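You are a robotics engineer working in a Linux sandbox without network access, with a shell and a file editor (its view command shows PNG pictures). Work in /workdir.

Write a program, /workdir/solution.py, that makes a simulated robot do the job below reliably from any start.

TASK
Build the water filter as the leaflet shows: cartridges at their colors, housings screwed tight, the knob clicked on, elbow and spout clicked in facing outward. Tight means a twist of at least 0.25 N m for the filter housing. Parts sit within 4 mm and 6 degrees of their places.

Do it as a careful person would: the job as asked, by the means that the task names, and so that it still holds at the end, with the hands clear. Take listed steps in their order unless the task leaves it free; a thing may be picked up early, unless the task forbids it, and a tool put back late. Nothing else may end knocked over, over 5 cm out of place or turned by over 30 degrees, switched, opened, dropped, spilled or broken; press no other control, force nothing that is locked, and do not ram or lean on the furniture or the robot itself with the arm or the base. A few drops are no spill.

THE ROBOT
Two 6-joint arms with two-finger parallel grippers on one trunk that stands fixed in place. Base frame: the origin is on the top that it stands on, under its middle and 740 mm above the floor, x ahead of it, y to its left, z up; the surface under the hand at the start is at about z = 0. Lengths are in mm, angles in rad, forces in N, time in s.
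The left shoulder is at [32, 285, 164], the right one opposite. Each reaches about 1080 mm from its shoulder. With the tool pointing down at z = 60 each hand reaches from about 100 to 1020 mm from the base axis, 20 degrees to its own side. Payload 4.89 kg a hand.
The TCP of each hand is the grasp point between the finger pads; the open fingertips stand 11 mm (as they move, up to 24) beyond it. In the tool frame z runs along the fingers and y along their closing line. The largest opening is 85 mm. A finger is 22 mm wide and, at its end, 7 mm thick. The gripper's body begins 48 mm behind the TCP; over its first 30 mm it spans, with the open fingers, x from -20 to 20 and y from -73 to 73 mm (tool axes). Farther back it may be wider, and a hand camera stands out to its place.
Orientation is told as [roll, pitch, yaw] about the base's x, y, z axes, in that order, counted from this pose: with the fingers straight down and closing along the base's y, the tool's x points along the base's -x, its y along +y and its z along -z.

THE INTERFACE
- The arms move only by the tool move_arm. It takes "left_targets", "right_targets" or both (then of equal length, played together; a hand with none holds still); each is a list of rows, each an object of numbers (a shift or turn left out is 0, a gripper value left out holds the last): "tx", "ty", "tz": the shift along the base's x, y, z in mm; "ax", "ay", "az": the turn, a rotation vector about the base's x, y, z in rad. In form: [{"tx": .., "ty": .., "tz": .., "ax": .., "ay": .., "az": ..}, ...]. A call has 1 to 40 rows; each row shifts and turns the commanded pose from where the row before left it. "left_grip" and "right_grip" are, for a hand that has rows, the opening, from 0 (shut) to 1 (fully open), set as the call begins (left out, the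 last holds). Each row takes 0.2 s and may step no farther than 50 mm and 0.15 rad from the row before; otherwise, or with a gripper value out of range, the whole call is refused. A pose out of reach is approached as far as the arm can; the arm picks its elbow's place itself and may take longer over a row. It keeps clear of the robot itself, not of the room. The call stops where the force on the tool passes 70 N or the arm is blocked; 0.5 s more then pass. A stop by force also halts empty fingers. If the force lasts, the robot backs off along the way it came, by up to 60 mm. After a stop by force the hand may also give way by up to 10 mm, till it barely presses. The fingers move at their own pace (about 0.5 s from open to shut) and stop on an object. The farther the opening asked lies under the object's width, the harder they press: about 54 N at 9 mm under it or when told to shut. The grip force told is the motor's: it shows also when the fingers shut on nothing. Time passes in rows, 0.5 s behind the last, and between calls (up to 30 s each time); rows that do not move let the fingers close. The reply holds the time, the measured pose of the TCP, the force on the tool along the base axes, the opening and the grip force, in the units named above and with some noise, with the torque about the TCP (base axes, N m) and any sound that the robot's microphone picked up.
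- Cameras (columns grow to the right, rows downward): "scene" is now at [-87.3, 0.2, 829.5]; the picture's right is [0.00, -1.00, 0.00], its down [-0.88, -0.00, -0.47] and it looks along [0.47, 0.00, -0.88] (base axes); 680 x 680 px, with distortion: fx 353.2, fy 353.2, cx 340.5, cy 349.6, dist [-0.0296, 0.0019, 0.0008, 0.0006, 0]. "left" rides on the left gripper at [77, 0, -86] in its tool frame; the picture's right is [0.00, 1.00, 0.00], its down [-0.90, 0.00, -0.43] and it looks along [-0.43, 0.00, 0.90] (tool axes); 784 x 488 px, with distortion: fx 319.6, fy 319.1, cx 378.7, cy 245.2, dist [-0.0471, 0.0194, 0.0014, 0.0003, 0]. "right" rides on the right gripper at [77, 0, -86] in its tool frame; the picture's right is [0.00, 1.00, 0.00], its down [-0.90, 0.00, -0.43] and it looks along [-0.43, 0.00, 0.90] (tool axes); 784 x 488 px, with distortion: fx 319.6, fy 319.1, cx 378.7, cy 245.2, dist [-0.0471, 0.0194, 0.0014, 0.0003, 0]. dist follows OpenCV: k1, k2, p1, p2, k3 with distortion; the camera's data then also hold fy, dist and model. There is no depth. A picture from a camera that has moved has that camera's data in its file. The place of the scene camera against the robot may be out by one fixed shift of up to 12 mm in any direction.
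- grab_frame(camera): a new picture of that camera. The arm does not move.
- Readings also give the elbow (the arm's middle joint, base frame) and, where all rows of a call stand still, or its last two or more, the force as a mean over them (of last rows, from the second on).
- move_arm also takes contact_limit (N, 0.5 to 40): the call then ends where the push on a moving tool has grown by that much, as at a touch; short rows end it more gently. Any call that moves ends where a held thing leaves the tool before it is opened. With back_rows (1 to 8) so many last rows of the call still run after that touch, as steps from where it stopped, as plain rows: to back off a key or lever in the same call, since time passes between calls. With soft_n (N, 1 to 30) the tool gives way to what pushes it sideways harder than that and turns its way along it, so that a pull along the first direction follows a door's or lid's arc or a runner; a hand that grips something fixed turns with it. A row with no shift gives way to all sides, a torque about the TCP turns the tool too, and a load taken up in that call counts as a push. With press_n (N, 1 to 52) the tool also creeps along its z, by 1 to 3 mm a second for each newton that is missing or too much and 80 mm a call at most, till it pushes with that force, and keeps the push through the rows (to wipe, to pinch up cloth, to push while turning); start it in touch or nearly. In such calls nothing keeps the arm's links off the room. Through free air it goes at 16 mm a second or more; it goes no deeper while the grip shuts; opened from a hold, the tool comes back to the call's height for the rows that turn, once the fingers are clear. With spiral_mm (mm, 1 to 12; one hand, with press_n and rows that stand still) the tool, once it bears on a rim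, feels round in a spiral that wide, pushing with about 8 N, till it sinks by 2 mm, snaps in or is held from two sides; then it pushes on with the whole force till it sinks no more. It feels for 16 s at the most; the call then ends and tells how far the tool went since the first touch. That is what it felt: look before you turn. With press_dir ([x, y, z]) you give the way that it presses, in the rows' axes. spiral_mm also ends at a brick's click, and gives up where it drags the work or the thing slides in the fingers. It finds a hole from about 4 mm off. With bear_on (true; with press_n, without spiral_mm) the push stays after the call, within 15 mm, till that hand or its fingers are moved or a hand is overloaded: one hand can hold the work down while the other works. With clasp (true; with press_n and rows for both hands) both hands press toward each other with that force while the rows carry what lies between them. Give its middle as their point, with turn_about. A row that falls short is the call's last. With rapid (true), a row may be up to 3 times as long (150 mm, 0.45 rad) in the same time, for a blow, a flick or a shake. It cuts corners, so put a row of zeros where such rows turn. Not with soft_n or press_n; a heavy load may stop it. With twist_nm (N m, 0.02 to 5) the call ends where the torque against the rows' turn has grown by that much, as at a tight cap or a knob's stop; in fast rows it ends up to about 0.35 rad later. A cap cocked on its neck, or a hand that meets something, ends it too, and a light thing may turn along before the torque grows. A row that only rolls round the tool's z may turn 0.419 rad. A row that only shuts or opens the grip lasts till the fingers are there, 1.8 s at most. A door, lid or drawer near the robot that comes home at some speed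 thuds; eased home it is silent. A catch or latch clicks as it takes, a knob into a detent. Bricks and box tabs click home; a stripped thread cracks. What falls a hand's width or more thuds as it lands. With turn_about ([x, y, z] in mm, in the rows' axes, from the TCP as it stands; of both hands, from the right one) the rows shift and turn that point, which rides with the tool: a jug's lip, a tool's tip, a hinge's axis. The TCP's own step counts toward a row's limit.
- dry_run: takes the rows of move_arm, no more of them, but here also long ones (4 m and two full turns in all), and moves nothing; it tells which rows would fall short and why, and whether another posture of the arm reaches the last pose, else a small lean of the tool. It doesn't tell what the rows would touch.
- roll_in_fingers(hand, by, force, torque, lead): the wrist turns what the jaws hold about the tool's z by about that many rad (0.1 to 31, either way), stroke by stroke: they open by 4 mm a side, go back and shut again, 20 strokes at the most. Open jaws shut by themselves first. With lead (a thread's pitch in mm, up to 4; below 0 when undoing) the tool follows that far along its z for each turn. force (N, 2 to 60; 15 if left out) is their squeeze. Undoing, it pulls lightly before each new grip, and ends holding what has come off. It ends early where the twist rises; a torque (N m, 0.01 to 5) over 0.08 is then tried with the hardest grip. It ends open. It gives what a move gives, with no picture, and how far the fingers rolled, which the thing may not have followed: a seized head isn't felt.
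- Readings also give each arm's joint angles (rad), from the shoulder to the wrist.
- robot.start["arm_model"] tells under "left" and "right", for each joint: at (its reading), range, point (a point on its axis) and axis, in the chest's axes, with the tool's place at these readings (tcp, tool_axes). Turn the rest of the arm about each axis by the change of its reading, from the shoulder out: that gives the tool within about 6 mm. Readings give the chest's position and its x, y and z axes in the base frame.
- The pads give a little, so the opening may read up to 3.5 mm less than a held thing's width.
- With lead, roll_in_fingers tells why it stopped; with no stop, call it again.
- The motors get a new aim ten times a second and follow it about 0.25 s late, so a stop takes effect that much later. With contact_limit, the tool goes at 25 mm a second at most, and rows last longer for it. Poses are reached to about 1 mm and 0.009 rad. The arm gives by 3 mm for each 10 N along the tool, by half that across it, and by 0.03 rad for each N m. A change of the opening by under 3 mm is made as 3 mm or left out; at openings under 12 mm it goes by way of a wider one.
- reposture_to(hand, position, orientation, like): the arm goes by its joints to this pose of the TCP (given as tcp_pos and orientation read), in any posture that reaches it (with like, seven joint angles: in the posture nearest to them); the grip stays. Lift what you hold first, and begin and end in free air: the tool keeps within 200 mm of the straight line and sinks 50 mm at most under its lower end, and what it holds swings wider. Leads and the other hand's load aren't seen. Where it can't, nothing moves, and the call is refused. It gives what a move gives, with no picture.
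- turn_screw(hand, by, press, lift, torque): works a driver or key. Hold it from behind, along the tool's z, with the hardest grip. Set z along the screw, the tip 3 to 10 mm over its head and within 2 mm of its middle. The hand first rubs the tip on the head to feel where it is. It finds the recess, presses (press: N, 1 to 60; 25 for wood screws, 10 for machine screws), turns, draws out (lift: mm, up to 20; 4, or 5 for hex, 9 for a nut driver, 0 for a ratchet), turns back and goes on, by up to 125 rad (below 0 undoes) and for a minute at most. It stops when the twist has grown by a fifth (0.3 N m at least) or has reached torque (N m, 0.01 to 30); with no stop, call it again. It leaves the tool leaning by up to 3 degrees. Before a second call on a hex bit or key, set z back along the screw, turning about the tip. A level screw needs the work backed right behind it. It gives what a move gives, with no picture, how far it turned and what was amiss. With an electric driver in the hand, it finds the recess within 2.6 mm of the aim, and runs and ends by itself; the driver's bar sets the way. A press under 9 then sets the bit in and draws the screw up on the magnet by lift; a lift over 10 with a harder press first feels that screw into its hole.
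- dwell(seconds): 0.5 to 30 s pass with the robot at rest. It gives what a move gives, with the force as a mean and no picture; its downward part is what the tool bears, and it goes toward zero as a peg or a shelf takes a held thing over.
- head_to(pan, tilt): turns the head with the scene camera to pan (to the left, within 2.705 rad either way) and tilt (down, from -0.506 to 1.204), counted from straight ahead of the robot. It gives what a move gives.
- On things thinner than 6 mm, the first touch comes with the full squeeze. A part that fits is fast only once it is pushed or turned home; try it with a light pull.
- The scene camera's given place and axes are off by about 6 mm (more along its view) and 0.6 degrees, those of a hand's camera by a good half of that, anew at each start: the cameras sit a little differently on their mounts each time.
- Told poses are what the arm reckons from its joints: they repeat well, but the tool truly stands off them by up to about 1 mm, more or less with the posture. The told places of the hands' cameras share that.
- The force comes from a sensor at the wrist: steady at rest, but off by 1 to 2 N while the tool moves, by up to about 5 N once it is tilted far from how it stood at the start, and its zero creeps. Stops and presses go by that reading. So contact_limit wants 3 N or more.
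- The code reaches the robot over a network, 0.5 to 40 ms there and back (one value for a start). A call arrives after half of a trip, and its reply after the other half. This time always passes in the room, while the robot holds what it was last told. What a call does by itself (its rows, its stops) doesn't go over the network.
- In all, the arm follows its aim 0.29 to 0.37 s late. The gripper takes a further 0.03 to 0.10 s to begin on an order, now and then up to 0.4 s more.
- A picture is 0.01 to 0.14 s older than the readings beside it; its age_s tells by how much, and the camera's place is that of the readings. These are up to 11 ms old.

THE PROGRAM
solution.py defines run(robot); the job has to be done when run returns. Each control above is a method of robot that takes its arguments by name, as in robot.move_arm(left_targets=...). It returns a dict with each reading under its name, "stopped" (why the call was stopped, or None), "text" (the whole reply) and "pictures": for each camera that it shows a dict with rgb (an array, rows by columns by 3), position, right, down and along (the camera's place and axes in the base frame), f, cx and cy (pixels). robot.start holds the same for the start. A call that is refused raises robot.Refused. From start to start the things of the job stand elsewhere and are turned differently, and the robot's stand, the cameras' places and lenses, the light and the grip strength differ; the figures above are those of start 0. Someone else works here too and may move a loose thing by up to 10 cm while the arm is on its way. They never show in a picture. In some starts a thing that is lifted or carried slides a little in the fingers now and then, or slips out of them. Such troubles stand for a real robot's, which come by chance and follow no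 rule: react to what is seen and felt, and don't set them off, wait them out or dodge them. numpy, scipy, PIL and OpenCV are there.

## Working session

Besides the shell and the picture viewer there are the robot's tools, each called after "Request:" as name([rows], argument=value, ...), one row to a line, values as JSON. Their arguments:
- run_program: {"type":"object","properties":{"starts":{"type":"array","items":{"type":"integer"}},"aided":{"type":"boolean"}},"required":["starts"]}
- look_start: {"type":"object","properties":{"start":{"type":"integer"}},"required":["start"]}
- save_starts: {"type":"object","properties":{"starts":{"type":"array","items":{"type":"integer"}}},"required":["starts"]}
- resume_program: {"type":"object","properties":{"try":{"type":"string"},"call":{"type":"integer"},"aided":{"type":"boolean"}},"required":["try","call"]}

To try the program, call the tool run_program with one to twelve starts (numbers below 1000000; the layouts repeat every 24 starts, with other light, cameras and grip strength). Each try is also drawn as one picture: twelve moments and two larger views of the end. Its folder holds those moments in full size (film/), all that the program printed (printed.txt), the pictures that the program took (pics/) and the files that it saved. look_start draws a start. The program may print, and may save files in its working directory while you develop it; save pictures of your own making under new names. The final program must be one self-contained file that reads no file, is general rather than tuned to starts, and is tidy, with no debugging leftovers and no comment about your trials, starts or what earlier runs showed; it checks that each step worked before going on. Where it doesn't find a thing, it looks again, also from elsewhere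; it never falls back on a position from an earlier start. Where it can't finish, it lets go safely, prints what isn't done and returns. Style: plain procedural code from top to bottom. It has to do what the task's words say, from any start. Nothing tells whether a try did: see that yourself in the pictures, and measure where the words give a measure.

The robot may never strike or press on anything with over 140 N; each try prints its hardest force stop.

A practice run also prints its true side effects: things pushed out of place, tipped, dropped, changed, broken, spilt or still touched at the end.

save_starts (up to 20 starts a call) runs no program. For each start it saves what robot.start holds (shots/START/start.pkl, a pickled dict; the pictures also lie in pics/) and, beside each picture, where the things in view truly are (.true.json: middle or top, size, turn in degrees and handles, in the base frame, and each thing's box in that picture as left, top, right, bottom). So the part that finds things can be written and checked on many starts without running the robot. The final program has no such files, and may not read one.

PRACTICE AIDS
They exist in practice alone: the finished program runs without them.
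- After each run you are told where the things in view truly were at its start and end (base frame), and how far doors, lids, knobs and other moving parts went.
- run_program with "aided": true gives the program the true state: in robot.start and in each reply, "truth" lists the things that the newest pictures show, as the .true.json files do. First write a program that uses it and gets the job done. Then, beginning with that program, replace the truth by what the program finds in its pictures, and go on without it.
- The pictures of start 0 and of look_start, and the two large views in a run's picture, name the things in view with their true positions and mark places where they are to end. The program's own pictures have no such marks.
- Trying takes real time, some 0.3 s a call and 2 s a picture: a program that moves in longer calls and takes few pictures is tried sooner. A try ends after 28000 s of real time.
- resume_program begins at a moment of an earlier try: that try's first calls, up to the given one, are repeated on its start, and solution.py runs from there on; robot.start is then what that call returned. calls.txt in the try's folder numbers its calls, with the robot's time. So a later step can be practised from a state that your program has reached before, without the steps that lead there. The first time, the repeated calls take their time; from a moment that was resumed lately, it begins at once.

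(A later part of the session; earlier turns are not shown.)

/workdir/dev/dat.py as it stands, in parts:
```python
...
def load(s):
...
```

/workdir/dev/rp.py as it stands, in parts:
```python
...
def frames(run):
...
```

```bash
cd /workdir && cat src/80_handling.py && cat dev/shim.py
```

```text
# ---------------------------------------------------------------- taking parts and putting them down

# Where a part is tried in turn: along and across the view of the hand's camera, which tells distance least well.
ASIDE = [(0, 0), (0, 0), (1.5, 0), (-1.5, 0), (3, 0), (-3, 0), (0.8, 1.4), (-0.8, -1.4), (0.8, -1.4), (-0.8, 1.4),
         (4.5, 0), (-4.5, 0)]
# How far a ring drifts toward the fingers as it drops over its boss.
RING_DRIFT = 0.9


def feel_way(job, hand, goal, step=1.2, limit=5):
    """Goes slowly toward a pose until something is touched. Tells how far short of it the tool is."""
    move(job, hand, [goal], step, contact_limit=limit)
    log("  feel", (tool_now(job, hand) - goal)[:3, 3], job["reading"][hand + "_force"], (job["reading"]["stopped"] or "")[:40])
    return length((tool_now(job, hand) - goal)[:3, 3])


def come_near(job, hand, tool, opening):
    """Brings a hand before a tool pose. If there is no way, that pose is shunned from now on and False is told."""
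    grip(job, hand, opening)
    try:
        travel(job, hand, backed(tool, STAND_OFF))
    except NoWay:
        log("  no way", hand, tool[:3, 3])
        job["misses"] += [tool, tool]
        return False
    return True


def let_go(job, hand, opening):
    grip(job, hand, opening)
    job["held"][hand] = None
    go_straight(job, hand, backed(job["aim"][hand], STAND_OFF), within=5)


def grasp_like(job, thing, hold, tool):
    """The tool pose for a hold that is like one planned before the thing was measured anew; None if none is."""
    tools = [other for other in grasps(job, thing, hold)[0] if apart(other, tool) < 15]
    return min(tools, key=lambda other: apart(other, tool), default=None)


def skim(job, hand, tool, clearance):
    """Touches what a ring lies on, and raises the fingertips just clear of it. Tells how much too high they are."""
    go_straight(job, hand, backed(tool, 8), within=0.8)
    short = feel_way(job, hand, backed(tool, -5), 0.4, 3.5) - 5
    go_straight(job, hand, raised(tool_now(job, hand), clearance), within=0.35)
    return short


def close_on(job, hand, kind, hold, tool):
    """Comes to a tool pose along the fingers and shuts them on a part."""
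    if hold["wall"]:
        short = skim(job, hand, tool, 0.9)
    else:
        go_straight(job, hand, backed(tool, 32), within=0.8)
        short = feel_way(job, hand, tool, 3)
    if short > 3:
        raise RuntimeError("something is in the way to the " + kind)
    width = grip(job, hand, hold["shut"])
    log("  closed", kind, width, job["reading"][hand + "_finger_force"])
    if abs(width - hold["width"]) > 3.5:
        raise RuntimeError("the fingers missed the " + kind)


def drag_ring(job, hand, ring, tool, shift):
    """Draws a ring that cannot be pinched to a better spot, with shut fingertips inside it."""
    ring["handled"] = True
    log("drag", hand, ring["pose"][:3, 3], shift, tool[:3, 2])
    if not come_near(job, hand, tool, 0):
        return
    planned = ring["pose"][:3, 3] * (1, 1, 0)
    locate(job, look(job, hand, wide=True), ring)
    if skim(job, hand, shifted(tool, ring["pose"][:3, 3] * (1, 1, 0) - planned), 1.4) > 3:
        raise RuntimeError("something is in the way to the ring")
    end = shifted(job["aim"][hand], shift)
    if feel_way(job, hand, shifted(end, DRAG_SLACK * unit(shift)), 3) > 3:
        raise RuntimeError("something is in the way of the ring")
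    go_straight(job, hand, end)
    flat = levelled(ring["pose"], ring["pose"][2, 3] if rest_under(job, ring) else 0)
    ring.update(pose=shifted(flat, shift), leans=False)
    let_go(job, hand, 0)


def nudge(job, thing, hand, tool, shift, spot):
    """Pushes a part along with shut fingertips; where they land on it, they press lightly and take it with them."""
    thing["handled"] = True
    job["nudged at"].append(spot)
    log("nudge", thing["kind"], hand, centre_of(thing), spot, shift, tool[:3, 2])
    if not come_near(job, hand, tool, 0):
        return
    go_straight(job, hand, backed(tool, 20))
    feel_way(job, hand, backed(tool, -3), 0.8, 4)
    if job["reading"]["stopped"]:
        feel_way(job, hand, raised(job["aim"][hand], -2.5), 0.8, 15)
    feel_way(job, hand, shifted(job["aim"][hand], shift), 3, 15)
    let_go(job, hand, 0)


def fetch(job, things, holds, places):
    """Takes up the one of the things that can best be brought to one of the places. Gives the hand."""
    for _ in range(7):
        pick = plan_move(job, picks_of(job, things, holds), places)[0]
        drag = plan_drag(job, things) if pick is None and holds[0]["wall"] else None
        if drag:
            drag_ring(job, *drag)
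            continue
        if pick is None:
            break
        hand, thing, hold = pick["hand"], pick["thing"], pick["hold"]
        thing["handled"] = True
        log("fetch", thing["kind"], hand, thing["pose"][:3, 3], "lie", as_held(pick)["in hand"][:3, 2], "merit", round(pick["merit"], 1))
        if not come_near(job, hand, pick["tool"], hold["opening"]):
            continue
        locate(job, look(job, hand, wide=True), thing)
        tool = grasp_like(job, thing, hold, pick["tool"])
        if tool is not None and room_to_take(job, hand, thing, tool[None], hold)[0] > 0.5:
            job["misses"].append(tool)
            close_on(job, hand, thing["kind"], hold, tool)
            # What stands askew on a peg comes off along its own axis.
            upward = thing["pose"][:3, 2] * np.sign(thing["pose"][2, 2])
            if feel_way(job, hand, shifted(tool, LIFT * (upward if upward[2] > 0.85 else UP)), 5, 8) > 3:
                raise RuntimeError("the %s does not come up" % thing["kind"])
            job["misses"].pop()
            thing.update(as_held(dict(pick, tool=tool)), leans=False)
            job["held"][hand], job["things"] = thing, besides(job["things"], thing)
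            return hand
    raise RuntimeError("there is no way to take the " + things[0]["kind"])


def still_holds(job, hand):
    held = job["held"][hand]
    return held is not None and abs(job["reading"][hand + "_gripper_width"] - held["hold"]["width"]) < 4


def check_hold(job, hand):
    if not still_holds(job, hand):
        raise RuntimeError("the %s has slipped out" % job["held"][hand]["kind"])


def carry_over(job, hand, places):
    """Carries the held part over the best of the places that there is a way to, and gives that place."""
    held = job["held"][hand]
    merits = place_merits(job, hand, held, places)
    for place in places["poses"][np.argsort(-merits)[:min(5, np.sum(merits > -np.inf))]]:
        try:
            travel(job, hand, raised(place, places["rise"] + LIFT) @ inverse(held["in hand"]))
        except NoWay:
            log("  no way", hand, place[:3, 3])
            continue
        check_hold(job, hand)
        return place
    raise RuntimeError("there is no room to put down the " + held["kind"])


def put_on_table(job, hand, places):
    held, place = job["held"][hand], carry_over(job, hand, places)
    locate_in_hand(job, hand, look(job, hand)[0])
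    feel_way(job, hand, raised(place, 12) @ inverse(held["in hand"]), 4)
    feel_way(job, hand, raised(place, -3) @ inverse(held["in hand"]), 0.7, 3.5)
    held["pose"] = place
    job["things"].append(held)
    let_go(job, hand, held["hold"]["opening"])


def line_up(job, hand, site, height, aside=(0, 0, 0)):
    """Holds the part upright over a site, its foot at a height. False if that is not near where it is."""
    held = job["held"][hand]
    for _ in range(4):
        check_hold(job, hand)
        locate_in_hand(job, hand, look(job, hand)[0])
        seat = levelled(held["pose"], held["pose"][2, 3])
        seat[:2, 3] = (carried(job["base"]["pose"], (*site, 0))[0] + aside)[:2]
        if held["kind"] == "ring":
            seat = shifted(seat, RING_DRIFT * unit((held["pose"] - tool_now(job, hand))[:3, 3] * (1, 1, 0)))
        if apart(seat @ inverse(held["in hand"]), tool_now(job, hand)) > 15:
            return False
        seat[2, 3] = height
        miss = apart(seat, held["pose"])
        log("  line up", (seat - held["pose"])[:3, 3])
        go_straight(job, hand, seat @ inverse(held["in hand"]), within=0.5, step=8)
        if miss < (1.2 if held["kind"] == "ring" else 2.5):
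            break
    return True


def lower(job, hand, depth, limit):
    """Lowers the held part gently, and follows where a chamfer leads it. Tells whether it got so deep."""
    height = job["aim"][hand][2, 3] - depth
    for _ in range(4):
        before = job["aim"][hand]
        if feel_way(job, hand, raised(before, height - before[2, 3]), 1.0, limit) < 2.5:
            return True
        if length((tool_now(job, hand) - before)[:2, 3]) < 0.6:
            break
    return False


def put_on_base(job, hand, site):
    """Lowers the held part to its site. Where it meets a rim, it is raised and tried a little to one side."""
    held = job["held"][hand]
    kind, (first_touch, height, _) = held["kind"], SEATS[held["kind"]]
    carry_over(job, hand, seats_at(job, kind, site))
    for along_view, across_view in ASIDE:
        closing = job["aim"][hand][:3, 1]
        aside = along_view * np.cross(UP, closing) + across_view * closing
        if not line_up(job, hand, site, first_touch + HOVER, aside):
            carry_over(job, hand, seats_at(job, kind, site))
            continue
        hover = job["aim"][hand]
        if lower(job, hand, first_touch + HOVER - height, 14 if kind in FACING else 8):
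            if kind != "ring" or line_up(job, hand, site, height):
                break
        go_straight(job, hand, hover, step=5)
    else:
        raise RuntimeError("the %s does not go into its place" % kind)
    add_part(job, held, site)
    let_go(job, hand, 13 if kind == "ring" else held["hold"]["opening"])


def get_clear(job):
    """Puts down what the working hand holds, opens it and draws it back from whatever it is at."""
    hand = job["working hand"]
    if still_holds(job, hand):
        try:
            feel_way(job, hand, raised(tool_now(job, hand), 20), 4, 15)
            held = job["held"][hand]
            put_on_table(job, hand, free_places(job, held["kind"], tool_now(job, hand) @ held["in hand"]))
        except (RuntimeError, job["robot"].Refused):
            feel_way(job, hand, raised(tool_now(job, hand), -tool_now(job, hand)[2, 3]), 2)
    job["held"][hand] = None
    grip(job, hand, min(job["reading"][hand + "_gripper_width"] + 14, FULL_OPENING))
    for _ in range(3):
        tool, back = tool_now(job, hand), backed(tool_now(job, hand), 30)
        joints = np.array([joints_now(job, hand), joints_for(hand, back)])
        room_here, room_back = room(job, hand, joints, job["opening"][hand])
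        if tool[2, 3] < 200 and room_here < 25 or tool[2, 3] < 130 and room_back > 10:
            feel_way(job, hand, back, 5, 15)


np.set_printoptions(precision=2, suppress=True, linewidth=250)
import pickle, time
DEV = dict(calls=0, truth={}, t0=time.time())
def log(*a):
    with open('log.txt', 'a') as f: print('%4d' % DEV['calls'], *a, file=f)
    if DEV.get('job') and str(a[0]).startswith(('== step', 'TROUBLE', 'fetch')):
        pickle.dump({k: v for k, v in DEV['job'].items() if k not in ('robot', 'reading')}, open('job%d.pkl' % DEV['calls'], 'wb'))
class Watched:
    def __init__(s, r): s.r = r; s.Refused = r.Refused; s.start = r.start
    def __getattr__(s, n):
        def f(**k):
            DEV['calls'] += 1
            r = getattr(s.r, n)(**k)
            if n == 'grab_frame': DEV.setdefault('seen', []).append((DEV['calls'], r.get('truth') or []))
            if n == 'grab_frame' and r.get('truth') and DEV['job']['parts'] and k['camera'] != 'scene':
                at = (DEV['job']['base']['pose'] @ DEV['job']['parts'][-1][1])[:2, 3]; w = DEV['job']['parts'][-1][0].split()[-1]
                for t in r['truth']:
                    if w in t['name'] and length(t['centre'][:2] - at) < 40: log('      truth', w, t['centre'], 'tilt', t['tilt'], 'yaw', t['yaw'])
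            if n == 'grab_frame':
                p = dict(r['pictures'][k['camera']]); p.pop('rgb')
                with open('frames.pkl', 'ab') as g: pickle.dump(dict(call=DEV['calls'], camera=k['camera'], pic=p, truth=r.get('truth'), before={a: b for a, b in DEV['job']['reading'].items() if a not in ('pictures', 'truth', 'text', 'arm_model')}, job={a: DEV['job'][a] for a in ('mounts', 'tints', 'parts', 'held', 'base')}, things=[(t['kind'], t['pose']) for t in DEV['job']['things']]), g)
            if 'heard' in r.get('text', ''): log('   HEARD', r['text'][r['text'].index('heard'):][:60].replace('\n', ' '))
            return r
        return f
def watch(job):
    DEV['job'] = job; job['robot'] = Watched(job['robot'])
```

```bash
cd /workdir && cat runs/062_start425/printed.txt; awk '$1>=175' runs/062_start425/log.txt | grep -v "truth" | cut -c1-190 | head -120
```

```text
Trouble: the ring is not in its place.
Trouble: the fingers missed the ring.
Trouble: the fingers missed the ring.
stopped after the rings
 176   base 699 1020.0 [ 0.33 -0.09 -0.27 -0.48 -1.22 -0.34]
 176   inspect ring [0.88 0.9  0.9  0.44 0.39 0.54] [ 1.03 -0.05  0.15  0.16  0.04 -0.  ] [  1.     0.24  -0.5    2.26   1.47 -30.39] [  1.     0.32  -0.74   2.25   2.35 -67.99] [  0.53  -7.
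 176 == step 3 ring 391.0
 176 fetch ring left [ 219.76 -363.91   11.98] lie [ 0.  0. -1.] merit 6.9
 180   base 262 457.0 [ 0.16 -0.38  0.02 -0.05 -0.03  0.23]
 180   locate ring True 0.89 1279 0.7
 182   feel [-0.01 -0.18  4.44] [-0.3, -0.3, 1.7] stopped in row 27 (left hand): the force
 184   closed ring 7.3 47.0
 185   feel [0.1  0.13 0.44] [-0.9, -0.3, 0.3] 
 187 DROP ring 23 87 untold
 190   base 828 1289.0 [-0.23 -0.18 -0.19 -0.55 -1.32  0.27]
 190   inspect ring [0.35 0.38 0.   0.27 0.71 0.41] [-0.01 -1.24 -0.04 -0.01  0.    0.  ] [-1.38 -5.6   8.03  6.53 16.56 72.49] [   1.43   -1.57   14.14   55.29   30.55 -100.53] [  -1.41  -1
 190 TROUBLE RuntimeError('the ring is not in its place') | None [364.8 -36.2 203.6]
 193   still base [290.68  -7.33  39.86] 0.7 0.58 0.4
 193   still leaflet [586.88 -66.84 133.05] 0.89 0.77 0.5
 193   still holder [ 446.89 -345.09   10.98] 0.9 0.7 3.4
 193   still rest [ 208.38 -281.85    5.98] 0.93 0.61 1.1
 193   still housing [360.24 159.74  27.22] 0.77 0.75 0.9
 193   still housing [506.09 278.27  27.29] 0.76 0.75 1.6
 193   still housing [349.87 279.56  56.86] 0.73 0.75 2.0
 193   still green cartridge [241.73 267.74  44.95] 0.24 0.79 14.2
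 193   still black cartridge [402.31 467.62  44.94] 0.66 0.69 3.6
 193   still white cartridge [148.31 118.97  44.96] 0.92 0.87 3.8
 193   still knob [ 294.37 -353.97   11.  ] 0.38 0.7 2.3
 193   still spout [ 427.9  -505.06    9.97] 0.88 0.6 4.1
 193   found ring True [389.93 -42.72  41.63] (np.float64(0.3196852278103646), np.float64(153.87100219726562)) 0.35376691818237305
 206   still base [290.94  -7.1   39.86] 0.64 0.56 0.7
 206   still leaflet [587.03 -66.3  133.05] 0.86 0.6 1.5
 206   still holder [ 450.23 -345.44   10.98] 0.88 0.54 3.5
 206   still rest [ 209.43 -282.16    5.98] 0.83 0.41 1.8
 206   still housing [359.9  160.58  27.22] 0.75 0.57 1.5
 206   still housing [504.47 279.29  27.29] 0.71 0.5 1.8
 206   still housing [348.09 280.43  56.86] 0.51 0.42 2.7
 206   still green cartridge [241.02 270.13  44.95] 0.33 0.49 1.9
 206   still black cartridge [400.93 469.16  44.94] 0.61 0.51 2.4
 206   still white cartridge [148.57 120.73  44.96] 0.58 0.53 6.3
 206   still knob [ 296.53 -354.89   11.  ] 0.51 0.47 3.5
 206   still spout [ 431.13 -507.69    9.97] 0.75 0.44 4.2
 206   found ring True [383.83 -35.21  50.51] (np.float64(0.8149146198420676), np.float64(1117.5307922363281)) 0.665625
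 212   still base [291.24  -7.65  39.73] 0.71 0.62 0.9
 212   still leaflet [586.3  -68.17 133.06] 0.86 0.84 0.3
 212   still holder [ 446.68 -345.51   10.96] 0.89 0.6 0.5
 212   still rest [ 208.44 -281.23    5.95] 0.86 0.6 0.9
 212   still housing [361.45 159.99  27.23] 0.63 0.62 1.0
 212   still housing [507.02 278.81  27.31] 0.68 0.44 0.4
 212   still housing [350.72 280.01  56.87] 0.58 0.38 1.7
 212   still green cartridge [242.76 269.49  44.94] 0.38 0.32 1.5
 212   still black cartridge [402.56 467.34  44.94] 0.61 0.51 2.3
 212   still white cartridge [149.57 119.1   44.96] 0.59 0.5 2.5
 212   still knob [ 293.86 -353.8    11.  ] 0.54 0.4 3.5
 212   still spout [ 427.84 -505.1     9.98] 0.76 0.43 0.4
 212   found ring True [384.45 -34.57  49.63] (np.float64(0.8942965919607659), np.float64(3183.502166748047)) 0.7102540969848633
 212 survey [] [('ring', array([384., -35.,  51.]), np.float64(0.72), True)]
 212 put aside ring
 212 fetch ring right [383.64 -32.99  47.87] lie [ 0.   -0.56 -0.83] merit 6.9
 216   base 778 1241.0 [ 0.21  0.17 -0.55 -0.37 -0.94 -1.99]
 216   locate ring True 0.86 1160 0.71
 218   feel [0.27 1.08 0.  ] [0.8, -1.0, 0.2] 
 223   closed ring 11.5 47.0
 223 TROUBLE RuntimeError('the fingers missed the ring') | None [375.4 -21.9  85.6]
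 225   feel [ 1.54 -1.36 -0.75] [0.8, -0.8, -0.5] 
 226   feel [-0.02  0.17 -0.61] [1.0, -0.7, -0.8] 
 228   still base [290.65  -7.69  39.5 ] 0.67 0.6 1.1
 228   still leaflet [586.6  -68.05 133.1 ] 0.89 0.77 1.2
 228   still holder [ 446.96 -345.46   10.95] 0.9 0.7 3.3
 228   still rest [ 207.96 -281.17    5.89] 0.93 0.62 1.8
 228   still housing [360.49 159.61  27.19] 0.77 0.74 0.9
 228   still housing [507.05 278.58  27.32] 0.77 0.76 1.9
 228   still housing [350.88 279.81  56.87] 0.71 0.77 2.8
 228   still green cartridge [242.45 269.24  44.91] 0.28 0.79 12.0
 228   still black cartridge [402.57 467.33  44.94] 0.63 0.68 7.9
 228   still white cartridge [148.53 118.27  44.96] 0.92 0.87 4.3
 228   still knob [ 295.2  -354.71   11.  ] 0.33 0.7 1.4
 228   still spout [ 427.67 -505.44    9.99] 0.88 0.6 4.0
 228   found ring True [386.55 -26.2   35.71] (np.float64(0.523796620056502), np.float64(88.98321533203125)) 0.5531914893617021
 241   still base [291.66  -8.06  39.5 ] 0.44 0.58 0.4
 241   still leaflet [586.98 -66.34 133.1 ] 0.86 0.67 0.8
 241   still holder [ 450.22 -345.45   10.95] 0.88 0.67 3.5
 241   still rest [ 209.45 -282.16    5.89] 0.9 0.66 2.9
 241   still housing [359.86 160.39  27.19] 0.64 0.62 0.8
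 241   still housing [504.43 279.18  27.32] 0.73 0.59 1.9
 241   still housing [348.14 280.31  56.87] 0.59 0.5 2.6
 241   still green cartridge [241.25 270.21  44.91] 0.38 0.47 3.1
 241   still black cartridge [400.93 469.06  44.94] 0.64 0.52 3.9
 241   still white cartridge [148.58 120.66  44.96] 0.35 0.47 2.2
 241   still knob [ 296.59 -355.03   11.  ] 0.63 0.59 4.3
 241   still spout [ 431.03 -507.71    9.99] 0.69 0.44 3.9
 241   found ring True [382.16 -32.28  50.46] (np.float64(0.82913162040705), np.float64(1764.7747192382812)) 0.6458805488137638
 248   still base [291.56  -8.48  39.55] 0.73 0.64 0.5
 248   still leaflet [586.95 -67.47 133.1 ] 0.86 0.87 0.1
 248   still holder [ 446.69 -345.21   10.93] 0.88 0.6 1.0
 248   still rest [ 206.93 -280.77    5.85] 0.91 0.46 0.7
 248   still housing [360.57 159.74  27.19] 0.57 0.69 0.4
 248   still housing [506.96 278.5   27.34] 0.68 0.49 0.6
 248   still housing [350.39 278.94  56.86] 0.61 0.46 1.1
 248   still green cartridge [243.58 268.13  44.9 ] 0.43 0.45 1.2
 248   still black cartridge [402.41 467.06  44.93] 0.63 0.53 12.1
 248   still white cartridge [150.48 119.49  44.97] 0.53 0.57 1.8
 248   still knob [ 293.9  -354.14   10.99] 0.59 0.54 1.2
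 248   still spout [ 428.48 -504.95    9.99] 0.7 0.45 0.6
 248   found ring True [382.58 -32.16  50.34] (np.float64(0.8892325258885676), np.float64(3679.08837890625)) 0.705537853515945
 248 survey [] [('ring', array([382., -32.,  50.]), np.float64(0.73), True)]
 248 put aside ring
 248 fetch ring right [381.7  -30.6   48.59] lie [ 0.   -0.78 -0.62] merit 6.6
 252   base 755 1226.0 [-0.31  0.13 -0.02 -0.58 -0.56 -1.11]
 252   locate ring True 0.89 957 0.67
 254   feel [ 0.16 -1.35  0.04] [0.2, -0.8, -0.4] 
 259   closed ring 12.9 46.6
 259 TROUBLE RuntimeError('the fingers missed the ring') | None [376.4 -13.9  84.3]
 261   feel [ 0.61 -1.02 -0.34] [-0.2, -1.1, -0.6] 
 262   feel [ 0.91 -1.42 -0.34] [-0.2, -1.2, -0.6] 
 264   still base [290.84  -8.39  40.03] 0.68 0.59 0.9
 264   still leaflet [586.96 -67.32 133.1 ] 0.89 0.77 0.8
 264   still holder [ 447.69 -345.42   10.94] 0.9 0.7 2.5
 264   still rest [ 207.54 -281.06    5.85] 0.93 0.61 2.1
 264   still housing [360.23 159.45  27.17] 0.78 0.75 0.9
 264   still housing [506.71 278.37  27.34] 0.77 0.75 2.4
 264   still housing [349.99 278.81  56.83] 0.71 0.76 2.4
 264   still green cartridge [243.43 267.96  44.89] 0.28 0.8 12.0
 264   still black cartridge [402.51 466.95  44.93] 0.65 0.69 6.7
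```

```bash
cd /workdir && cat src/40_paths.py
```

```text
# ---------------------------------------------------------------- keeping clear

FAR = 40.0
NO_LOAD = np.zeros((0, 4))


class NoWay(RuntimeError):
    pass


def new_thing(kind, frame=np.eye(4), solids=None):
    return dict(kind=kind, pose=frame, solids=solids or SHAPES[kind], leans=False, handled=False)


def centre_of(thing):
    return carried(thing["pose"], middle_of(thing["solids"]))[0]


def among(thing, things):
    return any(thing is other for other in things)


def besides(things, thing):
    return [other for other in things if other is not thing]


def things_like(job, kind):
    return [thing for thing in job["things"] if thing["kind"] == kind]


def gaps_to(things, spheres, far=FAR):
    """How far each sphere stays from the things, up to far."""
    flat = spheres.reshape(-1, 4)
    gaps = np.full(len(flat), far)
    for thing in things:
        low, high = bounds(thing["solids"])
        middle = carried(thing["pose"], (low + high) / 2)[0]
        half = np.abs(thing["pose"][:3, :3]) @ (high - low) / 2 + far
        near = np.flatnonzero(flat[:, 2] - flat[:, 3] < middle[2] + half[2])
        near = near[np.all(np.abs(flat[near, :2] - middle[:2]) < half[:2] + flat[near, 3:], axis=1)]
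        if len(near):
            distance = distance_to(thing["solids"], carried(inverse(thing["pose"]), flat[near, :3]), hollow=True)
            gaps[near] = np.minimum(gaps[near], distance - flat[near, 3])
    return gaps.reshape(spheres.shape[:-1])


def gap_between(first, second):
    """The least gap between two sets of spheres, for each row of them."""
    a, b = first[..., :3], second[..., :3]
    square = np.sum(a * a, -1)[..., None] + np.sum(b * b, -1)[..., None, :] - 2 * a @ np.swapaxes(b, -1, -2)
    return (np.sqrt(np.maximum(square, 0)) - first[..., 3:] - second[..., None, :, 3]).min(axis=(-1, -2))


def arm_spheres(hand, joints):
    """Spheres that fill a whole arm with its open hand."""
    tools, links = arm_at(hand, joints)
    in_hand = spheres_in(tools, np.vstack([PALM, finger_spheres(FULL_OPENING)[::5]]))
    return np.concatenate(list(links.values()) + [in_hand], axis=1)[0]


def rooms_round(job, hand, joints, opening, load=NO_LOAD, skip=(), at_table=False, other_joints=PARKED):
    """For rows of joint angles: the room left at the shoulder, to the robot itself, and round the hand and the arm.

    The things in skip do not count, and with at_table the fingers and the load may come down to the table.
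    Gaps that cannot be large (under the shoulder, to the robot itself) count fourfold.
    """
    rooms = np.full((len(joints), 6), -np.inf)
    reached = np.flatnonzero(~np.isnan(joints).any(axis=1))
    things = [thing for thing in job["things"] if not among(thing, skip)]
    other_arm = arm_spheres(OTHER[hand], other_joints)
    # The shoulder sweeps low over the table as the arm swings outward, so all that it passes counts.
    swings = np.arange(JOINT_HIGH[0], JOINT_LOW[0], -0.04)
    shoulders = arm_at(hand, np.outer(swings, np.eye(6)[0]))[1]["shoulder"]
    swept = np.minimum.accumulate(gaps_to(things, shoulders).min(axis=1))
    for rows in np.array_split(reached, len(reached) // 300 + 1) if len(reached) else []:
        tools, links = arm_at(hand, joints[rows])
        fingers = spheres_in(tools, np.vstack([finger_spheres(opening), load]))
        palm = spheres_in(tools, PALM)
        arm = np.concatenate([links["upper"][:, 1:], links["forearm"], links["wrist"]], axis=1)
        end = np.concatenate([links["wrist"], palm, fingers[:, ::5]], axis=1)
        own = np.minimum.reduce([gap_between(end, np.concatenate([links["mount"], links["upper"]], axis=1)),
                                 gap_between(np.concatenate([arm, palm], axis=1), MAST),
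                                 gap_between(np.concatenate([links["forearm"], end], axis=1), other_arm)])
        over_shoulder = length(links["wrist"][:, -1, :2] - (SHOULDER * (1, SIDE[hand], 1))[:2]) - WRIST_ASIDE
        under_shoulder = np.interp(-joints[rows, 0], -swings, swept)
        gaps = [4 * (under_shoulder - 3), 4 * (own - job["self margin"]), over_shoulder - 10]
        for spheres, slack, low in (fingers, 0, at_table), (palm, 3, False), (arm, 8, False):
            over_table = spheres[..., 2] - spheres[..., 3]
            over_table[low & (over_table > -2.5)] = FAR
            gaps.append(np.minimum(gaps_to(things + job["walls"], spheres), over_table).min(axis=1) - slack)
        rooms[rows] = np.transpose(gaps)
    return rooms


def room(*arguments, **options):
    """The least of the rooms round an arm."""
    return np.maximum(rooms_round(*arguments, **options).min(axis=1), -FAR)


def joint_distance(first, second):
    return length((first - second) * JOINT_LEVERS)


def joint_line(first, second):
    return np.linspace(first, second, int(joint_distance(first, second) / 14) + 2)


def postures_between(hand, ends, random):
    """Postures that a way between two others may lead through: over them, beside the straight line, and at random."""
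    postures = np.vstack([ends, ends.mean(axis=0)])
    tools = arm_at(hand, postures)[0]
    over = np.vstack([joints_for(hand, raised(tools, height)) for height in (30, 70, 120, 180, 260)] + [PARKED])
    over = over[~np.isnan(over).any(axis=1)]
    between = arm_at(hand, ends[0] + random.random((90, 1)) * (ends[1] - ends[0]))[0]
    shares = random.random((90, 1))
    between[:, :3, 3] = random.normal(shares * tools[0, :3, 3] + (1 - shares) * tools[1, :3, 3], (80, 80, 30))
    others = random.normal(random.choice(np.vstack([postures, over]), 120), 0.3)
    return np.vstack([over, joints_for(hand, between), np.clip(others, JOINT_LOW, JOINT_HIGH)])


def way_costs(hand, nodes, load):
    """What the way between each two postures costs. A load is best carried low, where a fall does it least harm."""
    costs = joint_distance(nodes[:, None], nodes) ** 1.1
    if len(load):
        halfway = arm_at(hand, (nodes[:, None] + nodes).reshape(-1, 6) / 2)[0]
        heights = carried(halfway, load[:, :3].mean(axis=0, keepdims=True))[:, 0, 2].reshape(costs.shape)
        risks = (heights / 120) ** 2
        costs *= 1 + (4 * risks + risks.diagonal() + risks.diagonal()[:, None]) / 6
    return costs + 250


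def find_way(job, hand, goal, wanted):
    """Joint angles that lead from where the arm is to the goal with the wanted room, or None.

    The cheapest route through a net of postures is tried, until one is clear.
    """
    opening, load = job["opening"][hand], load_of(job, hand)
    ends = np.array([joints_now(job, hand), goal])
    other_joints = joints_now(job, OTHER[hand])
    end_rooms = rooms_round(job, hand, ends, opening, load, other_joints=other_joints)

    def clear(joints):
        # Where the ends are tight, the room has to grow away from them; the shoulder's may stay as it is.
        growth = joint_distance(joints[:, None], ends)[..., None] * (0, 0.1, 0.1, 0.1, 0.1, 0.1)
        needed = np.minimum(np.min(end_rooms - 1 + growth, axis=1), wanted)
        return np.all(rooms_round(job, hand, joints, opening, load, other_joints=other_joints) >= needed, axis=1)

    nodes = postures_between(hand, ends, np.random.default_rng([wanted, len(job["misses"]), job["surveys"]]))
    nodes = np.vstack([ends, nodes[clear(nodes)]])
    costs, checked = way_costs(hand, nodes, load), set()
    for _ in range(200):
        before = dijkstra(costs, indices=0, return_predecessors=True)[1]
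        if before[1] < 0:
            break
        route = [1]
        while route[0]:
            route.insert(0, before[route[0]])
        for a, b in zip(route, route[1:]):
            if (a, b) not in checked and not clear(joint_line(nodes[a], nodes[b])).all():
                costs[a, b] = costs[b, a] = 0
                break
            checked.add((a, b))
        else:
            return nodes[route]
    return None


def load_of(job, hand):
    """Small spheres all over what a hand holds, in its tool frame."""
    held = job["held"][hand]
    return NO_LOAD if held is None else load_spheres(held)


def load_spheres(held):
    return np.insert(carried(held["in hand"], skin(held["solids"], 16)[0]), 3, 1.0, axis=1)


# ---------------------------------------------------------------- moving

def tool_now(job, hand):
    turn = Rotation.from_euler("xyz", job["reading"][hand + "_orientation"]).as_rotvec()
    return pose(job["reading"][hand + "_tcp_pos"], turn) @ DOWN


def joints_now(job, hand):
    return np.delete(job["reading"][hand + "_joint angles"], 2)


def apart(first, second):
    """How far two tool poses lie apart; a turn counts as it shows 80 mm from its axis."""
    return max(length(first[:3, 3] - second[:3, 3]), 80 * length(turn_between(first, second)))


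def move(job, hand, goals, step=45.0, turn=0.14, opening=None, **options):
    """Goes straight through the goals, with the options of move_arm. Tells why it was stopped, if it was.

    The rows count from the pose last commanded, which is kept track of as the hand's aim.
    """
    rows, last = [], job["aim"][hand]
    for goal in goals:
        for frame in line(last, goal, step, turn):
            row = np.r_[frame[:3, 3] - last[:3, 3], turn_between(last, frame)]
            rows.append(dict(zip(("tx", "ty", "tz", "ax", "ay", "az"), row.tolist())))
            last = frame
    if opening is not None:
        options[hand + "_grip"], job["opening"][hand] = opening / FULL_OPENING, opening
    for first in range(0, len(rows), 40):
        job["reading"] = job["robot"].move_arm(**{hand + "_targets": rows[first:first + 40]}, **options)
        if job["reading"]["stopped"]:
            break
    stopped, now = job["reading"]["stopped"], tool_now(job, hand)
    job["aim"][hand] = now if stopped or apart(now, last) > 1.5 else last
    return stopped


def grip(job, hand, opening):
    """Sets the fingers and tells the opening that they come to."""
    move(job, hand, [job["aim"][hand]], opening=opening)
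    job["opening"][hand] = job["reading"][hand + "_gripper_width"]
    return job["opening"][hand]


def go_straight(job, hand, goal, within=1.5, step=25.0):
    """Goes straight to a pose in free air and comes to rest there."""
    for _ in range(4):
        stopped = move(job, hand, [goal, goal], step)
        miss = apart(tool_now(job, hand), goal)
        if stopped or miss > 30:
            raise RuntimeError("the %s arm was stopped on a straight way" % hand)
        if miss < within:
            break
        job["aim"][hand] = tool_now(job, hand)


def travel(job, hand, goal):
    """Takes a hand to a pose by a clear way, after parking the other one."""
    if hand != job["working hand"]:
        park(job, job["working hand"])
        job["working hand"] = hand
    follow_way(job, hand, goal)


def park(job, hand):
    if joint_distance(joints_now(job, hand), PARKED) > 20:
        follow_way(job, hand, arm_at(hand, PARKED)[0][0])


def follow_way(job, hand, goal):
    joints = joints_for(hand, goal)
    if np.isnan(joints).any():
        raise RuntimeError("a pose is out of the %s arm's reach" % hand)
    for _ in range(3):
        ways = (find_way(job, hand, joints, wanted) for wanted in (28, 14, 5))
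        way = next((way for way in ways if way is not None), None)
        if way is None:
            raise NoWay("the %s arm finds no clear way" % hand)
        goals = []
        for first, second in zip(way, way[1:]):
            tools = arm_at(hand, joint_line(first, second))[0]
            effort = np.cumsum([0] + [max(length(b[:3, 3] - a[:3, 3]) / 42, length(turn_between(a, b)) / 0.13) + 1e-6
                                      for a, b in zip(tools, tools[1:])])
            shares = np.interp(np.linspace(0, effort[-1], int(effort[-1]) + 2), effort, np.linspace(0, 1, len(effort)))
            goals += list(arm_at(hand, first + np.r_[shares[1:], 1][:, None] * (second - first))[0])
        if move(job, hand, goals[:-2] + [goal, goal]):
            raise RuntimeError("the %s arm was stopped on its way" % hand)
        if apart(tool_now(job, hand), goal) < 12:
            return
        job["self margin"] += 4
    raise RuntimeError("the %s arm does not get to its goal" % hand)
```

```bash
cd /workdir && awk '$1>=214 && $1<=228 || $1>=252 && $1<=264' runs/062_start425/calls.txt; awk '$1>=264' runs/062_start425/log.txt | grep -v -E "truth|still" | cut -c1-190 | head -60; python3 - <<'E'
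import pickle
f=open('runs/062_start425/frames.pkl','rb')
while True:
    try: d=pickle.load(f)
    except EOFError: break
    b=d['before']
    if b.get('stopped') and 'grown' not in b['stopped']: print(d['call'], b['stopped'][:150])
E
```

```text
214 485.4 s move_arm
215 485.4 s grab_frame
216 485.6 s grab_frame
217 488.5 s move_arm
218 495.8 s move_arm
219 496.9 s move_arm
220 498.0 s move_arm
221 499.1 s move_arm
222 500.2 s move_arm
223 501.3 s move_arm
224 502.8 s move_arm
225 504.9 s move_arm
226 507.0 s move_arm
227 512.8 s move_arm
228 512.8 s grab_frame
252 577.5 s grab_frame
253 580.4 s move_arm
254 587.6 s move_arm
255 588.7 s move_arm
256 589.8 s move_arm
257 590.9 s move_arm
258 592.0 s move_arm
259 593.1 s move_arm
260 594.6 s move_arm
261 596.5 s move_arm
262 598.4 s move_arm
263 604.2 s move_arm
264 604.2 s grab_frame
 264   found ring False [395.68 -22.81  14.5 ] (np.float64(0.7511860642522291), np.float64(108.43342590332031)) 0.0
 277   found ring True [381.76 -32.1   50.15] (np.float64(0.844142629120104), np.float64(1349.1724853515625)) 0.6599352256111477
 284   found ring True [382.16 -32.09  50.34] (np.float64(0.905283724451712), np.float64(3549.9342651367188)) 0.698000450407406
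 284 survey [] [('ring', array([382., -32.,  50.]), np.float64(0.73), True)]
 284 put aside ring
 284 fetch ring right [381.28 -30.54  48.58] lie [-0.    0.78 -0.62] merit 6.7
 288   base 721 1133.0 [ 0.01  0.11  0.15 -0.74 -0.54  0.1 ]
 288   locate ring True 0.89 1021 0.58
 290   feel [-0.8   0.57 -0.14] [0.3, -0.5, -0.4] 
 293   closed ring 6.4 45.8
 294   feel [-0.86 -0.65 -0.11] [0.4, -0.8, -1.0] 
 296   base 343 503.0 [-0.37  2.15  0.06 -0.08 -0.68 12.16]
 296   held [0.08 0.24 0.24] 1 [-10.27  -0.29  48.18   0.18  -0.47  -0.62]
 297   feel [0.52 0.62 0.36] [1.0, 0.0, -0.7] 
 298   feel [0.22 0.62 0.36] [0.8, -0.6, -0.2] 
 302   found ring False [ 352.37 -245.02    2.5 ] (np.float64(0.6694502628471882), np.float64(255.04388427734375)) 0.8235294117647058
 317   found ring False [ 350.62 -246.29    2.49] (np.float64(0.8779019045425024), np.float64(2133.36572265625)) 0.8159090909090909
 324   found ring False [ 350.83 -246.39    2.53] (np.float64(0.9149715694653546), np.float64(4025.1299438476562)) 0.8394160583941606
 324 survey [] [('ring', array([ 351., -246.,    2.]), np.float64(1.0), False)]
 324 == step 3 ring 788.4
 324 fetch ring right [ 350.83 -246.39    0.03] lie [ 0. -0. -1.] merit 9.2
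 328   base 452 718.0 [-0.78  0.33 -0.15 -0.12  0.64  0.04]
 328   locate ring True 0.85 1368 0.85
 331   feel [-0.05 -0.14  3.4 ] [0.8, -0.8, -0.3] stopped in row 25 (right hand): the forc
 333   closed ring 7.6 46.9
 334   feel [-0.25 -0.34  0.5 ] [0.3, -0.8, -1.1] 
 336   base 382 622.0 [ 0.89 -0.04 -0.21 -0.05 -0.05  0.74]
 336   held [0.72 0.72 0.7 ] 0 [-0.11  0.57 -0.12  0.05  0.    0.02]
 336   line up [  2.35   0.02 -35.33]
 339   base 341 550.0 [-0.13  0.05  0.02 -0.44 -0.24  0.22]
 339   held [0.74 0.74 0.74] 0 [-0.07 -0.14 -0.23  0.09 -0.06  0.03]
 339   line up [-0.45 -0.   -0.14]
 341   feel [-0.54  0.21  0.88] [0.8, -0.8, -0.9] 
 342   base 323 508.0 [-0.01 -0.21  0.03 -0.82 -0.19  0.17]
 342   held [0.78 0.77 0.77] 0 [ 0.15  0.17  0.29  0.07 -0.1  -0.  ]
 342   line up [ 0.44 -0.21 -0.67]
 349   base 489 822.0 [ 0.13  0.21 -0.38  0.52 -0.61 -0.13]
 349   inspect ring [0.87 0.89 0.   0.57 0.42 0.61] [-0.44 -0.77 -0.22  0.07  0.08  0.  ] [ -0.81  -0.38  -1.86   0.85   4.64 -50.05] [ -0.22  -1.29   0.1    9.8   26.45 -69.78] [  0.68  -1.
```

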